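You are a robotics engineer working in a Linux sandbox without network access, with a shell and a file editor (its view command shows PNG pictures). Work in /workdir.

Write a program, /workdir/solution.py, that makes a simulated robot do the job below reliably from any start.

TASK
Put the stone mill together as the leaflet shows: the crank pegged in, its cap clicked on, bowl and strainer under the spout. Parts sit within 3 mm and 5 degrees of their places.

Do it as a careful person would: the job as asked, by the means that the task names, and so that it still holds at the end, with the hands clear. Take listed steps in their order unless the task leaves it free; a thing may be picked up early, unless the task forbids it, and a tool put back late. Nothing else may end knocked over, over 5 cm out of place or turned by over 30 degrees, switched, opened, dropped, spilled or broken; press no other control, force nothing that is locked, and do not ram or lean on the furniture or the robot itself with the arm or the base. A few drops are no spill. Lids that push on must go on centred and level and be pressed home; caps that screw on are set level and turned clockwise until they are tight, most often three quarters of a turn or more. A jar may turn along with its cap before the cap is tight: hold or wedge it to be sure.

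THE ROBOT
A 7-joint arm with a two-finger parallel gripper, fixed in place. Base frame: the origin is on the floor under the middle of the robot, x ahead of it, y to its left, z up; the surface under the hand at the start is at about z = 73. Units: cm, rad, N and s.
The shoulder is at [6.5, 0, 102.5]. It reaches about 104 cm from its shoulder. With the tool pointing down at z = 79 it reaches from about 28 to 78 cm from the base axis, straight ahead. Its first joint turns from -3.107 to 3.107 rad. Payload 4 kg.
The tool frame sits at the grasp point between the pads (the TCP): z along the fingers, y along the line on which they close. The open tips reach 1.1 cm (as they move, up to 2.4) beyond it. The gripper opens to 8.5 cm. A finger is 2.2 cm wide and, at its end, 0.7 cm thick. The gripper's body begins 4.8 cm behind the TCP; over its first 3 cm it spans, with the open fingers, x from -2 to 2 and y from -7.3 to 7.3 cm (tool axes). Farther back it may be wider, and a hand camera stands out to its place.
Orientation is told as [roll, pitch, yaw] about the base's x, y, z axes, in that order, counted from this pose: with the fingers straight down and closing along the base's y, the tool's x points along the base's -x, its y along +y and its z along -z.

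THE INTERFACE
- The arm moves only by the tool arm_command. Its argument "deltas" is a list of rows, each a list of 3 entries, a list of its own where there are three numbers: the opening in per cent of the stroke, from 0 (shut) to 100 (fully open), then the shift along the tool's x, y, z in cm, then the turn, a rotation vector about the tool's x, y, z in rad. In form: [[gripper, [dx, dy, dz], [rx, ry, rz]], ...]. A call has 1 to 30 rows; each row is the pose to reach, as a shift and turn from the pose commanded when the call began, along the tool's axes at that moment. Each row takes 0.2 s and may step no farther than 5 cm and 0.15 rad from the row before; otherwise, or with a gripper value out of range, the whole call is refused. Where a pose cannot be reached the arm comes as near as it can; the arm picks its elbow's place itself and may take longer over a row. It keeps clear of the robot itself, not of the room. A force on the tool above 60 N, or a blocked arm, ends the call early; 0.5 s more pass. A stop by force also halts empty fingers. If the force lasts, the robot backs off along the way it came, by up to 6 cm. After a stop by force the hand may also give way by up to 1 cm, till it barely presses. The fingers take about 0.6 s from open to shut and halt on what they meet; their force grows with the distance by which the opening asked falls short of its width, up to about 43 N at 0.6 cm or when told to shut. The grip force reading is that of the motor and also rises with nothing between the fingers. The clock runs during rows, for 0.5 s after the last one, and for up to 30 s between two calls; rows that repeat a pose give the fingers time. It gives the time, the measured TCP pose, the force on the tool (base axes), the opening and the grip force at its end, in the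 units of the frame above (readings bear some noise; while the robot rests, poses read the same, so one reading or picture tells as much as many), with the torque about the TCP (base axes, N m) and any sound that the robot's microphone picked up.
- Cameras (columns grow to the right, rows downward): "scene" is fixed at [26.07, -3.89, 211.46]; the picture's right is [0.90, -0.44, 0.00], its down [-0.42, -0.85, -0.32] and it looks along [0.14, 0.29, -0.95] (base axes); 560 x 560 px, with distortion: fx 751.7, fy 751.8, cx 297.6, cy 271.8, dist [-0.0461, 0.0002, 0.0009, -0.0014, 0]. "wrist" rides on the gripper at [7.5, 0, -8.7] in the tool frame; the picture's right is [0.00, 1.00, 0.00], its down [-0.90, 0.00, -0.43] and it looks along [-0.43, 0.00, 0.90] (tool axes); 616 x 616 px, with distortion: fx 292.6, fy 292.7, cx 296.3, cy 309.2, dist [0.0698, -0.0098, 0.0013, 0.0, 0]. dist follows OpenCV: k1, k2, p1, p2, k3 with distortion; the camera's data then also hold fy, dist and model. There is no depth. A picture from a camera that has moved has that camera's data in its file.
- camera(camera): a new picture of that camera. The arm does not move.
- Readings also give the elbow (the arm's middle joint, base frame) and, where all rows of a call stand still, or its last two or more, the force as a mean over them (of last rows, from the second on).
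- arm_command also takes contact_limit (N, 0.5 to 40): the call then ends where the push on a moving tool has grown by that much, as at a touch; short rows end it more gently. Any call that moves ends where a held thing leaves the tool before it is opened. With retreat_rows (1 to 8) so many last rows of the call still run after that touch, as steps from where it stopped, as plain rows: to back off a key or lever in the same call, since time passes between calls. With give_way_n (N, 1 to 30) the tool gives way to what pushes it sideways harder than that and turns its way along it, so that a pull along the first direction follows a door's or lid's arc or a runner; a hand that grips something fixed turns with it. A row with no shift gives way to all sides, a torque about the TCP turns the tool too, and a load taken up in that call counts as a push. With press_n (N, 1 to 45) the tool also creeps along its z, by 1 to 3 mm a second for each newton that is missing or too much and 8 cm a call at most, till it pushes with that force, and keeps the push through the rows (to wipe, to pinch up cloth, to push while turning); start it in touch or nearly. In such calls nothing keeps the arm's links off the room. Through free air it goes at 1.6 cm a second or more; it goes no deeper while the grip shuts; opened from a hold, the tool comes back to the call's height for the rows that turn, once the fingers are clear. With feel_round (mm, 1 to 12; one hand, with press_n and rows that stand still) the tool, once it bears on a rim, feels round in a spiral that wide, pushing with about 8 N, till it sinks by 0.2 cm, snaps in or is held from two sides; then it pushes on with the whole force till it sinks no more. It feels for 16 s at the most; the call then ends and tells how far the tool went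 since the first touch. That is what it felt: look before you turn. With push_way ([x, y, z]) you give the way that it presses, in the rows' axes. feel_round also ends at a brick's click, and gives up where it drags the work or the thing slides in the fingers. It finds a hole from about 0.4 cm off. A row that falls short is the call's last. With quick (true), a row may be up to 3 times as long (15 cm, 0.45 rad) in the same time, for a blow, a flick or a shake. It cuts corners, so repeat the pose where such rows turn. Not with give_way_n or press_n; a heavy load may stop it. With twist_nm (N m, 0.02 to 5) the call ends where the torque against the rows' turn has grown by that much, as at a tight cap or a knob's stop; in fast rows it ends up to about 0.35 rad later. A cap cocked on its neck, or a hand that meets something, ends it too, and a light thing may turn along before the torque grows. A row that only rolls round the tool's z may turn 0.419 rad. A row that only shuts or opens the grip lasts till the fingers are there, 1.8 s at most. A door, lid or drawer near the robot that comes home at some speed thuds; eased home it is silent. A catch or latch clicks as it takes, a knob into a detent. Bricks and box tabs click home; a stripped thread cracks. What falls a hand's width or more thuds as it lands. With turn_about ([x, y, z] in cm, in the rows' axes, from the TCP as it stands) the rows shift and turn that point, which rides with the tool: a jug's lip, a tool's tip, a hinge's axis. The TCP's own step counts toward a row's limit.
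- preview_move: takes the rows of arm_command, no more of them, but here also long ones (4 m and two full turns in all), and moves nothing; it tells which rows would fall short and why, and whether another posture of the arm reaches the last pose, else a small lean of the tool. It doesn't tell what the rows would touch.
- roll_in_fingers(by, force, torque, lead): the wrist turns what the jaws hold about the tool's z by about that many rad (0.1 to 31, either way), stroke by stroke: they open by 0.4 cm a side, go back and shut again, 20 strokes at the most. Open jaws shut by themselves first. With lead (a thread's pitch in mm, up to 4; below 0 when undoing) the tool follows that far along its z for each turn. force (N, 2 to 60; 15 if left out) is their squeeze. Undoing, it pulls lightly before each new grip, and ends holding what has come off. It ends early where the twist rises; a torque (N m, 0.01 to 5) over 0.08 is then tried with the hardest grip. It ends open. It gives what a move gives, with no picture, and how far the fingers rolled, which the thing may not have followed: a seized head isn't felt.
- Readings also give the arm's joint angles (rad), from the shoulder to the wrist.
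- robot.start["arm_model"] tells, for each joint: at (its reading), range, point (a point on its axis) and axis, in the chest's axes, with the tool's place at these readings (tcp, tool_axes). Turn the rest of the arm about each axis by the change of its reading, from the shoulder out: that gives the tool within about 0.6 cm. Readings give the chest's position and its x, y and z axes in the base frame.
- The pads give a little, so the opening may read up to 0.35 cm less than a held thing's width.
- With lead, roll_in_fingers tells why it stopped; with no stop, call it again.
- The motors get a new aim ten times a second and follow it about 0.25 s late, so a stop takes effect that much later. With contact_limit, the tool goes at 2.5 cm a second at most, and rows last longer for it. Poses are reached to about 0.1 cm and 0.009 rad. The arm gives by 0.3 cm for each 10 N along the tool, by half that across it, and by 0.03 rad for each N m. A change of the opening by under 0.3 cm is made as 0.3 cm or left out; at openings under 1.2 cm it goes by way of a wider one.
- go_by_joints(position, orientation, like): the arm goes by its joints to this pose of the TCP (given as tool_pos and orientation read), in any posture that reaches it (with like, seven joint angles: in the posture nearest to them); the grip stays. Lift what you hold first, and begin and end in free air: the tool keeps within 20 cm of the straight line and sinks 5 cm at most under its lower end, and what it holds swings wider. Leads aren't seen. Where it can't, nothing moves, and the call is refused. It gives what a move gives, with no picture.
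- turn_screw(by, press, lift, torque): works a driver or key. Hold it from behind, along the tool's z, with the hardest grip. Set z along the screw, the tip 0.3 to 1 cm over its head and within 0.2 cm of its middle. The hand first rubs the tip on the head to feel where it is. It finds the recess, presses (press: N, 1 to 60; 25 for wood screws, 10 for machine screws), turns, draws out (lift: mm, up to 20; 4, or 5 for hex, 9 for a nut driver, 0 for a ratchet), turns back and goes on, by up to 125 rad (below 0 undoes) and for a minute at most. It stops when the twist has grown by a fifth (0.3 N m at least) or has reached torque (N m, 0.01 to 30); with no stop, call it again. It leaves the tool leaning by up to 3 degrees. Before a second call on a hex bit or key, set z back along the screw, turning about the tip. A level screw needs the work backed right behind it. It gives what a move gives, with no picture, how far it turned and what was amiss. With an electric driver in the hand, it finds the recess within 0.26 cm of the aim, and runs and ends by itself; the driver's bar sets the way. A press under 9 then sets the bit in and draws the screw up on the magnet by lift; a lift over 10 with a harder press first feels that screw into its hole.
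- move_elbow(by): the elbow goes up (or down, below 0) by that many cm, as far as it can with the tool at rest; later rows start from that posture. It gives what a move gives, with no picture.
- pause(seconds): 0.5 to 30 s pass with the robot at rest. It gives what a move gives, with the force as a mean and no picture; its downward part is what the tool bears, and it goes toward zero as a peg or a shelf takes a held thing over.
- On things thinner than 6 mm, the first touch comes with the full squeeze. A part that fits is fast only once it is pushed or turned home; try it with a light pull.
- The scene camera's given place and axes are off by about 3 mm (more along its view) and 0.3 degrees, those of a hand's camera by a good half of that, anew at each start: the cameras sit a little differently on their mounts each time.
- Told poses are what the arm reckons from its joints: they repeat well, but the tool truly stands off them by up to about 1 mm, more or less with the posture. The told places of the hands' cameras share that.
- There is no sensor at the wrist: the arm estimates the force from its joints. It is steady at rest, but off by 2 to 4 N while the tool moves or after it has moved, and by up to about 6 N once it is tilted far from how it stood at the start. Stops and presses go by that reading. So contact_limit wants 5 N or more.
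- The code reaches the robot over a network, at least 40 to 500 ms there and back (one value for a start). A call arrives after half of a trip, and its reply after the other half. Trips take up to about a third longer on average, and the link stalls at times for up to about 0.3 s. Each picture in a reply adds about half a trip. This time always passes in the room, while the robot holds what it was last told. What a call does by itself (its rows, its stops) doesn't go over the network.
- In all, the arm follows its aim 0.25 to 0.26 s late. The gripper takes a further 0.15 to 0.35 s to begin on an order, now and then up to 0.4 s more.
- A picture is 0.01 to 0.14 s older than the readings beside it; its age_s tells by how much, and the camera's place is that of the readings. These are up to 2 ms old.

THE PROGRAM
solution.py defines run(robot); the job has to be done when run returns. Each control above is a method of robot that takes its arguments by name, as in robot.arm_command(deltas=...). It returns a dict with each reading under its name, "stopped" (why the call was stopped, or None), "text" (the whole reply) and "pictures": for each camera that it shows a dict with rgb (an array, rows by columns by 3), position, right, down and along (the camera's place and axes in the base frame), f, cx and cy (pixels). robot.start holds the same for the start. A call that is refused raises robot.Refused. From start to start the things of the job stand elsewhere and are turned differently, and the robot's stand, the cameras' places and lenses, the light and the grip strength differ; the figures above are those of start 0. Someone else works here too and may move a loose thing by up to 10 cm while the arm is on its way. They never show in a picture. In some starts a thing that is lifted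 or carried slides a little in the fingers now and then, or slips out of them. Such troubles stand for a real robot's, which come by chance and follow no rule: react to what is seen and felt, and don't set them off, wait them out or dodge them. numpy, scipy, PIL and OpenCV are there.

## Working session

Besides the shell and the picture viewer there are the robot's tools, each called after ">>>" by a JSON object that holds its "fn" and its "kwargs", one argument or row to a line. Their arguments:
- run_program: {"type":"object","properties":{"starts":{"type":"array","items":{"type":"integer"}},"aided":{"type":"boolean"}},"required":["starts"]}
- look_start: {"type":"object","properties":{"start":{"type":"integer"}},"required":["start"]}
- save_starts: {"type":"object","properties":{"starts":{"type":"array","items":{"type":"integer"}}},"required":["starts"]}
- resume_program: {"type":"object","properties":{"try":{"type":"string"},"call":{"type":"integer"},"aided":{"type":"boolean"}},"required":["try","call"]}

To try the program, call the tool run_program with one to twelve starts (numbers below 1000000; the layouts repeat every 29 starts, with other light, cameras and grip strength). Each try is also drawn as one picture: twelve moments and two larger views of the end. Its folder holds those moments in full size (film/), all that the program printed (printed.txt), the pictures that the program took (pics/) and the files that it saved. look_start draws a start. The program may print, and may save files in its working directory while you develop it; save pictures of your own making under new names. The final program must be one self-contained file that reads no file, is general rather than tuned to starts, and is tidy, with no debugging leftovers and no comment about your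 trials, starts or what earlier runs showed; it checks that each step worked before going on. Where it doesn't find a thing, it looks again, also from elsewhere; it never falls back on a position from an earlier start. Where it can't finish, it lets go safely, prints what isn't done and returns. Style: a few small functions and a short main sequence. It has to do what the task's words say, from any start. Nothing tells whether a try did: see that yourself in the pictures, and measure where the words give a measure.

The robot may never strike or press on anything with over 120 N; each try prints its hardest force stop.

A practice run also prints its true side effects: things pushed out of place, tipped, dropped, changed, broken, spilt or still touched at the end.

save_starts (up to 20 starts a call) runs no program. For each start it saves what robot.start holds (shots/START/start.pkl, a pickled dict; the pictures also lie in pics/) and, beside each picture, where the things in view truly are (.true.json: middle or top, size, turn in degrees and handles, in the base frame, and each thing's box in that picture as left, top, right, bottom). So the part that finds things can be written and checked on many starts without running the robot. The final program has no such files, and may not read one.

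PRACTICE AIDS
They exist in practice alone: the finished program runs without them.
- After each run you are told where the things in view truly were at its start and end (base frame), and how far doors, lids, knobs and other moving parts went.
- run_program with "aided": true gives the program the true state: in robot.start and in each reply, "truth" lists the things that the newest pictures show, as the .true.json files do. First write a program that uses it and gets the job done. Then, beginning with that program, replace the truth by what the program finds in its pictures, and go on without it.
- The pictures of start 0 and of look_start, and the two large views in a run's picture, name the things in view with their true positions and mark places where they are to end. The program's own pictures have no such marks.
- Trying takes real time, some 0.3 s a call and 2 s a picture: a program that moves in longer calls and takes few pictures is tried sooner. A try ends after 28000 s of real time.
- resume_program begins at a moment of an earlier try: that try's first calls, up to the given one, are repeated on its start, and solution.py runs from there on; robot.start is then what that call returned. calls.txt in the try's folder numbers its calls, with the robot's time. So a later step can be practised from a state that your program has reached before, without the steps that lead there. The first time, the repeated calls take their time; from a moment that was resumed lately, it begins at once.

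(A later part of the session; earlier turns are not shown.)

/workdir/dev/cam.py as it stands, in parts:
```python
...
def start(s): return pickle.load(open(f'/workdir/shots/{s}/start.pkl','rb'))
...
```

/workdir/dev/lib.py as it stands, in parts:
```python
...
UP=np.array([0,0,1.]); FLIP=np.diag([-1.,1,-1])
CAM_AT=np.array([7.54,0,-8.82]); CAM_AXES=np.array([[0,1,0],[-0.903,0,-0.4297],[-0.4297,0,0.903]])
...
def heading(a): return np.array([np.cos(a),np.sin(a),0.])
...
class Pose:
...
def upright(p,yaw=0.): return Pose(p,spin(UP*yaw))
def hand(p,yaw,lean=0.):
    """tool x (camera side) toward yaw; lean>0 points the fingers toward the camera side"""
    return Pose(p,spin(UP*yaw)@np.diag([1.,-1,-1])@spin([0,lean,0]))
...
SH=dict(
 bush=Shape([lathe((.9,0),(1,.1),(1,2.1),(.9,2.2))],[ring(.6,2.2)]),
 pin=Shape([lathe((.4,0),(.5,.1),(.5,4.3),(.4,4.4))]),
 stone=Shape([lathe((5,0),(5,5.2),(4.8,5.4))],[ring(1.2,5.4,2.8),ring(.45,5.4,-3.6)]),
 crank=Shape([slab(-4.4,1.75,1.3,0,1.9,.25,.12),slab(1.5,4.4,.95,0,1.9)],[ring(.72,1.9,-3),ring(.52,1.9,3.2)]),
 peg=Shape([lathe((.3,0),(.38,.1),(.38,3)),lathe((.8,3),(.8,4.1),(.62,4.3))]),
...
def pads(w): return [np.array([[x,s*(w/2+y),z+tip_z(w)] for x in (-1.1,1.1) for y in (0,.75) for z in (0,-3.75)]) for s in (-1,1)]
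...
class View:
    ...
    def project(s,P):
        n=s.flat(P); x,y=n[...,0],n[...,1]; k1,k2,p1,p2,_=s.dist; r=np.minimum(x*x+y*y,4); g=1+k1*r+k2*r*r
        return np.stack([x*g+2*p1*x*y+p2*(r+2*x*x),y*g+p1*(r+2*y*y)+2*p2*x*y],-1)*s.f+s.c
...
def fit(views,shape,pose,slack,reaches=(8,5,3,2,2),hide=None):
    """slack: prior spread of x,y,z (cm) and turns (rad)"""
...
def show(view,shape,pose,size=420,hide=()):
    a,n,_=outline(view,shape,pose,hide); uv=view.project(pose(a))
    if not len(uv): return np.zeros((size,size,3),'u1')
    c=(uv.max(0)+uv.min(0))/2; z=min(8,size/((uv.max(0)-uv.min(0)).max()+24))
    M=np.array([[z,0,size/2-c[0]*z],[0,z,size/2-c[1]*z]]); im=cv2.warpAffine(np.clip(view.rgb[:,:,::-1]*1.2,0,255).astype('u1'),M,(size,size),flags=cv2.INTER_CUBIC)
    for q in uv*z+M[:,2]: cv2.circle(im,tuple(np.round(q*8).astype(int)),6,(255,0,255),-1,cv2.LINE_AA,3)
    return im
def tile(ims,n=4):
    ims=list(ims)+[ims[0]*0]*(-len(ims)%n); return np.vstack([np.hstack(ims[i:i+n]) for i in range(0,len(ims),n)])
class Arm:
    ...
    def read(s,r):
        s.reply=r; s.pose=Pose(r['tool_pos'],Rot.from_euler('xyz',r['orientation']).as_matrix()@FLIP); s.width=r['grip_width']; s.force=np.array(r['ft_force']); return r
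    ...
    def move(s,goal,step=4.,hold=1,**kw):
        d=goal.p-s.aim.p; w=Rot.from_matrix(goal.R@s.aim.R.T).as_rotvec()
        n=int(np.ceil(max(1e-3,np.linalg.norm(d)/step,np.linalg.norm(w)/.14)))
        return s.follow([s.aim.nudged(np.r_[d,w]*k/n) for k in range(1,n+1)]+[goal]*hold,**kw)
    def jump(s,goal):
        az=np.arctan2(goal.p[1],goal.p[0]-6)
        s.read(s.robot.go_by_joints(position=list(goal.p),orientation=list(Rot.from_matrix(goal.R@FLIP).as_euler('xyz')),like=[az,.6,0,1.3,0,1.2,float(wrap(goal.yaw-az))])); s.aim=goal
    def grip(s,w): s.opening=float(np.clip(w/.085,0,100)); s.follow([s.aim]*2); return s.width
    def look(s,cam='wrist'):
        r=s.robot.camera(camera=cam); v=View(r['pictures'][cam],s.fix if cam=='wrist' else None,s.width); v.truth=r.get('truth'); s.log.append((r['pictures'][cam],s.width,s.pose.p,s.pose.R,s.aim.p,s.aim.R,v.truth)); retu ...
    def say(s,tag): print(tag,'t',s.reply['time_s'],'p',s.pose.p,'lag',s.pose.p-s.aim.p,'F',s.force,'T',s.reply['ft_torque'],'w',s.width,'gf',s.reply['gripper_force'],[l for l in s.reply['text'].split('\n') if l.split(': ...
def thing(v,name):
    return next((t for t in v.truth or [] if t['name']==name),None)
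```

>>> {"fn": "run_program", "kwargs": {
  "starts": [16],
  "aided": true
}}

```text
start 16: the program ran to its end; ended at 43 s after 28 calls; force stops 0; side effects: none; picture: runs/006_start16/film.png
truly, at the start (base frame, cm): mill bed middle [45.4, 36.8, 78.9], turned -35.0 degrees; bronze bush middle [35.1, 18.9, 74.1], turned -44.0 degrees; pivot pin middle [12.3, 44.6, 75.6], turned -48.0 degrees; upper millstone middle [28.2, 55.0, 75.7], turned 36.0 degrees; crank arm middle [28.3, 27.7, 74.0], turned -158.0 degrees; locking peg middle [27.2, 66.1, 75.1], turned 35.0 degrees; crank spindle middle [17.9, 38.4, 77.7], turned -48.0 degrees; crank grip middle [29.4, 18.4, 75.5], turned -88.0 degrees; bean hopper middle [16.8, 46.8, 75.3], turned 43.0 degrees; soy milk bowl middle [57.9, 9.3, 75.1], turned -30.0 degrees; strainer middle [48.4, 0.3, 74.4], turned -48.0 degrees; spindle cap middle [41.9, 18.1, 73.7], turned -55.0 degrees; peg block middle [17.0, 39.4, 74.2], turned -48.0 degrees; red cake box lid flap middle [9.9, 54.2, 73.1], turned to 0.0 degrees (shut 90.0, open 0.0)
truly, at the end (base frame, cm): mill bed middle [45.4, 36.8, 78.9], turned -35.0 degrees; bronze bush middle [35.1, 18.9, 74.1], turned -44.0 degrees; pivot pin middle [12.3, 44.6, 75.6], turned -48.0 degrees; upper millstone middle [23.4, 59.8, 75.7], turned 36.0 degrees; crank arm middle [28.3, 27.7, 74.0], turned -158.0 degrees; locking peg middle [27.2, 66.1, 75.1], turned 35.0 degrees; crank spindle middle [17.9, 38.4, 77.7], turned -48.0 degrees; crank grip middle [29.4, 18.4, 75.5], turned -88.0 degrees; bean hopper middle [16.8, 46.8, 75.3], turned 43.0 degrees; soy milk bowl middle [57.9, 9.3, 75.1], turned -30.0 degrees; strainer middle [48.4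, 0.3, 74.4], turned -48.0 degrees; spindle cap middle [41.9, 18.1, 73.7], turned -55.0 degrees; red cake box lid flap middle [9.9, 54.2, 73.1], turned to 0.0 degrees (shut 90.0, open 0.0); peg block middle [17.0, 39.4, 74.2], turned -48.0 degrees; red cake box left lid wing middle [9.7, 67.2, 73.1], turned to 0.0 degrees (shut 90.0, open 0.0); yellow mooncake middle [15.6, 76.8, 74.9], turned 6.0 degrees
truly, parts that move: red cake box lid flap turns from 90 (shut) to 0 (open) degrees: 0 at the start, 0 to 0 on the way, 0 at the end; red cake box left lid wing turns from 90 (shut) to 0 (open) degrees: 0 at the start, 0 to 0 on the way, 0 at the end; red cake box lid turns from 90 (shut) to 0 (open) degrees: 0 at the start, 0 to 0 on the way, 0 at the end
  ] F [-1.  -1.4  1.8] T [0.33, -0.07, -0.03] w 2.0 gf 0.0 ['mean force: [-1.02, -1.45, 1.83]']
g t 9.5 p [25.99 50.   98.  ] lag [-0.01  0.    0.  ] F [-1.  -1.4  1.8] T [0.33, -0.07, -0.03] w 4.0 gf 0.0 ['mean force: [-1.01, -1.47, 1.83]']
g t 11.2 p [25.99 50.   98.  ] lag [-0.01  0.    0.  ] F [-0.9 -1.5  1.8] T [0.34, -0.06, -0.04] w 6.0 gf 0.0 ['mean force: [-0.99, -1.48, 1.83]']
g t 13.0 p [25.98 50.   98.  ] lag [-0.02  0.    0.  ] F [-1.  -1.5  1.8] T [0.34, -0.06, -0.03] w 8.48 gf 0.0 ['mean force: [-1.01, -1.49, 1.83]']
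m t 18.8 p [28.25 54.98 83.98] lag [ 0.05 -0.02 -0.02] F [-1.1 -0.6  0.3] T [0.05, -0.01, 0.08] w 8.48 gf 0.1 []
Pose([28.261 54.956 73.   ] yaw 33.4 tilt 0.0) 0.16105769230769232 Pose([28.294 54.968 84.005] yaw -54.1 tilt 0.0) Pose([28.25 54.98 83.98] yaw -54.1 tilt 0.2)
m t 22.4 p [28.15 55.04 84.1 ] lag [-0.05  0.04  0.1 ] F [ 0.7 -0.8  0.3] T [0.33, 0.06, -0.07] w 8.48 gf 0.1 []
Pose([28.273 54.901 73.   ] yaw 38.7 tilt 0.0) 0.1016548463356974 Pose([28.179 54.981 84.103] yaw 36.1 tilt 0.0) Pose([28.15 55.04 84.1 ] yaw 36.1 tilt 0.2)
m t 26.0 p [28.18 55.03 84.07] lag [-0.02  0.03  0.07] F [-0.6 -0.9  0.2] T [0.33, 0.02, -0.09] w 8.48 gf 0.0 []
Pose([28.327 54.945 73.   ] yaw 37.9 tilt 0.0) 0.09134615384615384 Pose([28.275 54.969 84.075] yaw 125.9 tilt 0.0) Pose([28.18 55.03 84.07] yaw 125.9 tilt 0.2)
stone Pose([28.294 54.95  73.   ] yaw 37.9 tilt 0.0)
above t 27.6 p [26.91 53.83 79.99] lag [ 0.028 -0.02  -0.01 ] F [-0.8 -1.1 -0.1] T [0.17, -0.14, -0.12] w 8.48 gf 0.1 []
in t 31.9 p [26.87 53.84 76.9 ] lag [-0.012 -0.01   0.   ] F [-1.2  0.2  1.6] T [0.06, -0.15, -0.06] w 8.48 gf 0.1 []
-2.5999999999999943
shut t 35.2 p [27.19 54.09 76.91] lag [0.032 0.025 0.01 ] F [-0.7  0.   0.1] T [0.03, -0.02, -0.03] w 0.0 gf 20.0 ['mean force: [-0.75, -0.09, 0.17]']
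{'name': 'upper millstone', 'centre': [23.4, 59.8, 75.7], 'size': [10.0, 10.0, 5.4], 'yaw': 36.0, 'tilt': 0, 'foot_top_z': [73.0, 78.4]}
lift t 38.5 p [27.17 54.07 81.88] lag [ 0.012  0.005 -0.02 ] F [-2.5 -0.4  0.1] T [0.23, -0.27, 0.04] w 0.0 gf 19.5 []
{'name': 'upper millstone', 'centre': [23.4, 59.8, 75.7], 'size': [10.0, 10.0, 5.4], 'yaw': 36.0, 'tilt': 0, 'foot_top_z': [73.0, 78.4]}
pause t 42.5 p [27.17 54.07 81.87] lag [ 0.012  0.005 -0.03 ] F [-2.4 -0.4  0.2] T [0.23, -0.26, 0.04] w 0.0 gf 20.1 ['mean force: [-2.42, -0.43, 0.14]']
{'name': 'upper millstone', 'centre': [23.4, 59.8, 75.7], 'size': [10.0, 10.0, 5.4], 'yaw': 36.0, 'tilt': 0, 'foot_top_z': [73.0, 78.4]}
```

```bash
cd /workdir; cat >> dev/lib.py <<'EOF'
def true_pose(v,name):
    t=thing(v,name); return upright([*t['centre'][:2],t['foot_top_z'][0]],np.radians(t['yaw']))
EOF
cat dev/lib.py - > solution.py <<'EOF'
def run(robot):
    A=Arm(robot); ims=[]
    st=upright([28.2,55,73],np.radians(36)); yaw=st.yaw+np.pi/2
    A.jump(hand([26,50,98],yaw)); print(thing(A.look(),'upper millstone'))
    A.move(hand(st([0,0,11]),yaw)); st=true_pose(A.look(),'upper millstone'); print(st)
    res=[]
    for y in (yaw-np.pi,yaw-np.pi/2,yaw):
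        A.move(hand(st([0,0,11]),y)); v=A.look()
        p,q=fit([v],SH['stone'],st,[.5,.5,0,0,0,.1]); res.append(p.p); print(p,q); ims.append(show(v,SH['stone'],p))
    c=(res[0]+res[2])/2; st=Pose(c,p.R); print('stone',st)
    w=A.width
    g=hand(st([2.8-.35-w/2,0,5.4+1.1]),st.yaw+np.pi/2)
    A.move(g+UP*.5); A.say('above'); v=A.look()
    A.move(g+UP*-2.6,step=.2,contact_limit=10); A.say('in'); v=A.look()
    print(A.pose.p[2]-g.p[2])
    cv2.imwrite('fit.png',tile(ims,3))
    here=A.aim; rows=[]
    A.move(here+st.R[:,0]*.35)
    A.grip(0); A.say('shut'); v=A.look(); print(thing(v,'upper millstone'))
    A.move(A.aim+UP*5,step=.5); A.say('lift'); v=A.look(); print(thing(v,'upper millstone'))
    A.read(robot.pause(seconds=3)); A.say('pause'); v=A.look('scene'); print(thing(v,'upper millstone'))
    pickle.dump(A.log,open('log.pkl','wb'))
EOF
```

```text
(no output)
```

>>> {"fn": "run_program", "kwargs": {
  "starts": [16],
  "aided": true
}}

```text
start 16: the program ran to its end; ended at 36 s after 21 calls; force stops 0; side effects: sm runner is still touched; picture: runs/007_start16/film.png
truly, at the start (base frame, cm): mill bed middle [45.4, 36.8, 78.9], turned -35.0 degrees; bronze bush middle [35.1, 18.9, 74.1], turned -44.0 degrees; pivot pin middle [12.3, 44.6, 75.6], turned -48.0 degrees; upper millstone middle [28.2, 55.0, 75.7], turned 36.0 degrees; crank arm middle [28.3, 27.7, 74.0], turned -158.0 degrees; locking peg middle [27.2, 66.1, 75.1], turned 35.0 degrees; crank spindle middle [17.9, 38.4, 77.7], turned -48.0 degrees; crank grip middle [29.4, 18.4, 75.5], turned -88.0 degrees; bean hopper middle [16.8, 46.8, 75.3], turned 43.0 degrees; soy milk bowl middle [57.9, 9.3, 75.1], turned -30.0 degrees; strainer middle [48.4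, 0.3, 74.4], turned -48.0 degrees; spindle cap middle [41.9, 18.1, 73.7], turned -55.0 degrees; peg block middle [17.0, 39.4, 74.2], turned -48.0 degrees; red cake box lid flap middle [9.9, 54.2, 73.1], turned to 0.0 degrees (shut 90.0, open 0.0)
truly, at the end (base frame, cm): mill bed middle [45.4, 36.8, 78.9], turned -35.0 degrees; bronze bush middle [35.1, 18.9, 74.1], turned -44.0 degrees; pivot pin middle [12.3, 44.6, 75.6], turned -48.0 degrees; upper millstone middle [28.2, 54.9, 80.4], turned 35.0 degrees; crank arm middle [28.3, 27.7, 74.0], turned -158.0 degrees; locking peg middle [27.2, 66.1, 75.1], turned 35.0 degrees; crank spindle middle [17.9, 38.4, 77.7], turned -48.0 degrees; crank grip middle [29.4, 18.4, 75.5], turned -88.0 degrees; bean hopper middle [16.8, 46.8, 75.3], turned 43.0 degrees; soy milk bowl middle [57.9, 9.3, 75.1], turned -30.0 degrees; strainer middle [48.4, 0.3, 74.4], turned -48.0 degrees; spindle cap middle [41.9, 18.1, 73.7], turned -55.0 degrees; red cake box lid flap middle [9.9, 54.2, 73.1], turned to 0.0 degrees (shut 90.0, open 0.0); peg block middle [17.0, 39.4, 74.2], turned -48.0 degrees; red cake box left lid wing middle [9.7, 67.2, 73.1], turned to 0.0 degrees (shut 90.0, open 0.0); yellow mooncake middle [15.6, 76.8, 74.9], turned 6.0 degrees
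truly, parts that move: red cake box lid flap turns from 90 (shut) to 0 (open) degrees: 0 at the start, 0 to 0 on the way, 0 at the end; red cake box left lid wing turns from 90 (shut) to 0 (open) degrees: 0 at the start, 0 to 0 on the way, 0 at the end; red cake box lid turns from 90 (shut) to 0 (open) degrees: 0 at the start, 0 to 0 on the way, 0 at the end
{'name': 'upper millstone', 'centre': [28.2, 55.0, 75.7], 'size': [10.0, 10.0, 5.4], 'yaw': 36.0, 'tilt': 0, 'foot_top_z': [73.0, 78.4]}
Pose([28.2 55.  73. ] yaw 36.0 tilt 0.0)
Pose([28.236 55.087 73.   ] yaw 36.9 tilt 0.0) 0.6313253012048192
Pose([27.963 54.902 73.   ] yaw 35.3 tilt 0.0) 0.6912114014251781
Pose([28.304 54.741 73.   ] yaw 35.9 tilt 0.0) 0.6674698795180722
stone Pose([28.27  54.914 73.   ] yaw 35.9 tilt 0.0)
above t 20.4 p [26.78 53.89 79.99] lag [-0.024  0.038 -0.01 ] F [-2.6 -0.6  1. ] T [0.26, -0.29, 0.01] w 8.52 gf 0.1 []
in t 24.8 p [26.76 53.87 76.96] lag [-0.044  0.018  0.06 ] F [-3.5 -2.4  3.7] T [0.52, -0.26, 0.03] w 8.52 gf 0.0 []
-2.5400000000000063
shut t 28.2 p [27.3  54.16 77.15] lag [0.212 0.103 0.25 ] F [-0.6 -2.5  4. ] T [0.89, -0.57, -0.19] w 7.16 gf 27.3 ['mean force: [-1.36, -1.81, 3.0]']
{'name': 'upper millstone', 'centre': [28.4, 55.0, 75.7], 'size': [10.0, 10.0, 5.4], 'yaw': 35.0, 'tilt': 0, 'foot_top_z': [73.0, 78.4]}
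lift t 31.3 p [27.1  54.02 81.85] lag [ 0.012 -0.037 -0.05 ] F [-0.8 -0.5 -9.4] T [0.02, 0.03, -0.09] w 7.16 gf 27.8 []
{'name': 'upper millstone', 'centre': [28.2, 54.9, 80.4], 'size': [10.0, 10.0, 5.4], 'yaw': 35.0, 'tilt': 1, 'foot_top_z': [77.6, 83.2]}
pause t 35.3 p [27.1  54.02 81.84] lag [ 0.012 -0.037 -0.06 ] F [-0.9 -0.5 -9.3] T [0.03, 0.03, -0.09] w 7.16 gf 27.7 ['mean force: [-0.83, -0.47, -9.36]']
{'name': 'upper millstone', 'centre': [28.2, 54.9, 80.4], 'size': [10.0, 10.0, 5.4], 'yaw': 35.0, 'tilt': 1, 'foot_top_z': [77.6, 83.2]}
```

```bash
cd /workdir; cat > dev/t1.py <<'EOF'
import sys; sys.path.insert(0,'/workdir/dev')
from lib import *
L=pickle.load(open('runs/006_start16/log.pkl','rb'))[:3]+pickle.load(open('runs/007_start16/log.pkl','rb'))[5:9]
ims=[]
for pic,w,*_ in L:
    v=View(pic); im=cv2.convertScaleAbs(pic['rgb'][:,:,::-1],alpha=1.6).copy()
    for q in pads(w): cv2.polylines(im,[cv2.convexHull(np.round(v.project(v.tool(q))).astype('i4'))],True,(255,0,255))
    ims.append(cv2.resize(im[200:616,100:516],(420,420)))
f=cv2.imread('runs/007_start16/fit.png'); ims.append(f[:,:420])
cv2.imwrite('pics/a.png',tile(ims))
EOF
python3 dev/t1.py
```

```text
(no output)
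```

View /workdir/pics/a.png

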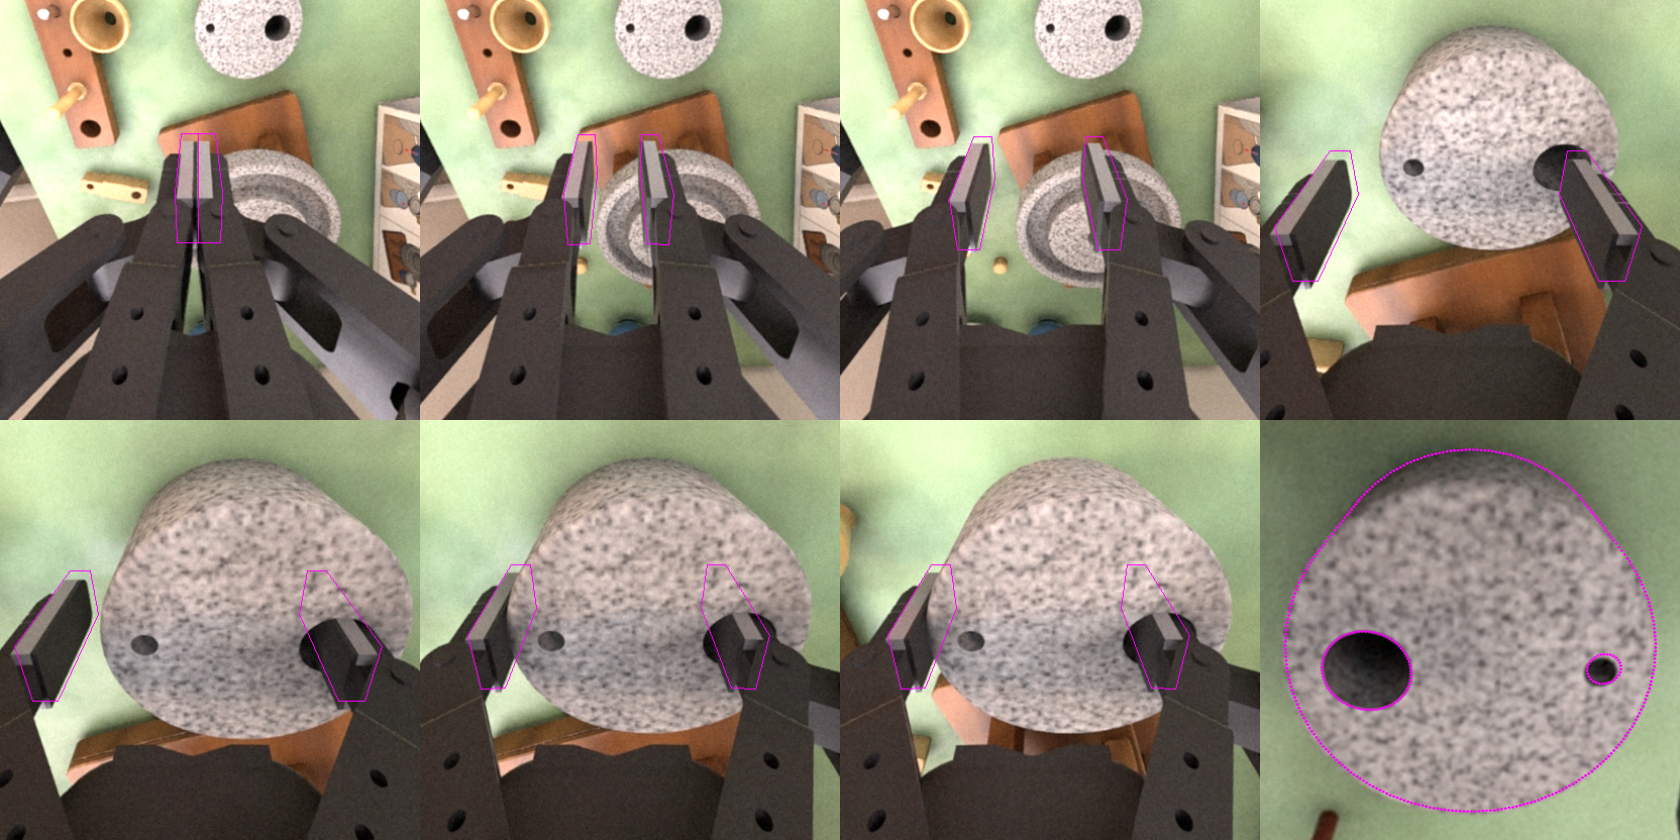

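```bash
cd /workdir; cat dev/lib.py - > solution.py <<'EOF'
def overhead(az,r,z):
    h=hand([0,0,0],az,np.radians(25)); return h+(np.array([6,0,z])+r*heading(az)-h(CAM_AT))
def run(robot):
    A=Arm(robot)
    b=next(t for t in robot.start['truth'] if t['name']=='mill bed'); az=np.arctan2(b['centre'][1],b['centre'][0]-6)
    try: A.jump(overhead(az+.6,36,118))
    except robot.Refused as e: print('REFUSED',e); return
    print(A.reply['stopped'],A.reply['joint angles'],A.reply['time_s'])
    A.look()
    for a,r,z in [(0,36,118),(-.6,36,118),(-.3,56,116),(.35,56,116)]:
        A.move(overhead(az+a,r,z)); A.look()
    b=thing(View.last,'mill bed') if 0 else b
    yaw=np.radians(b['yaw']); c=np.array([*b['centre'][:2],0])-5.4*heading(yaw); az=np.arctan2(c[1],c[0]-6)
    for y in (-1.57,0,1.57):
        A.move(hand(c+UP*92,az+y)); A.look()
    print(A.reply['joint angles'])
    pickle.dump(A.log,open('log.pkl','wb'))
EOF
```

```text
(no output)
```

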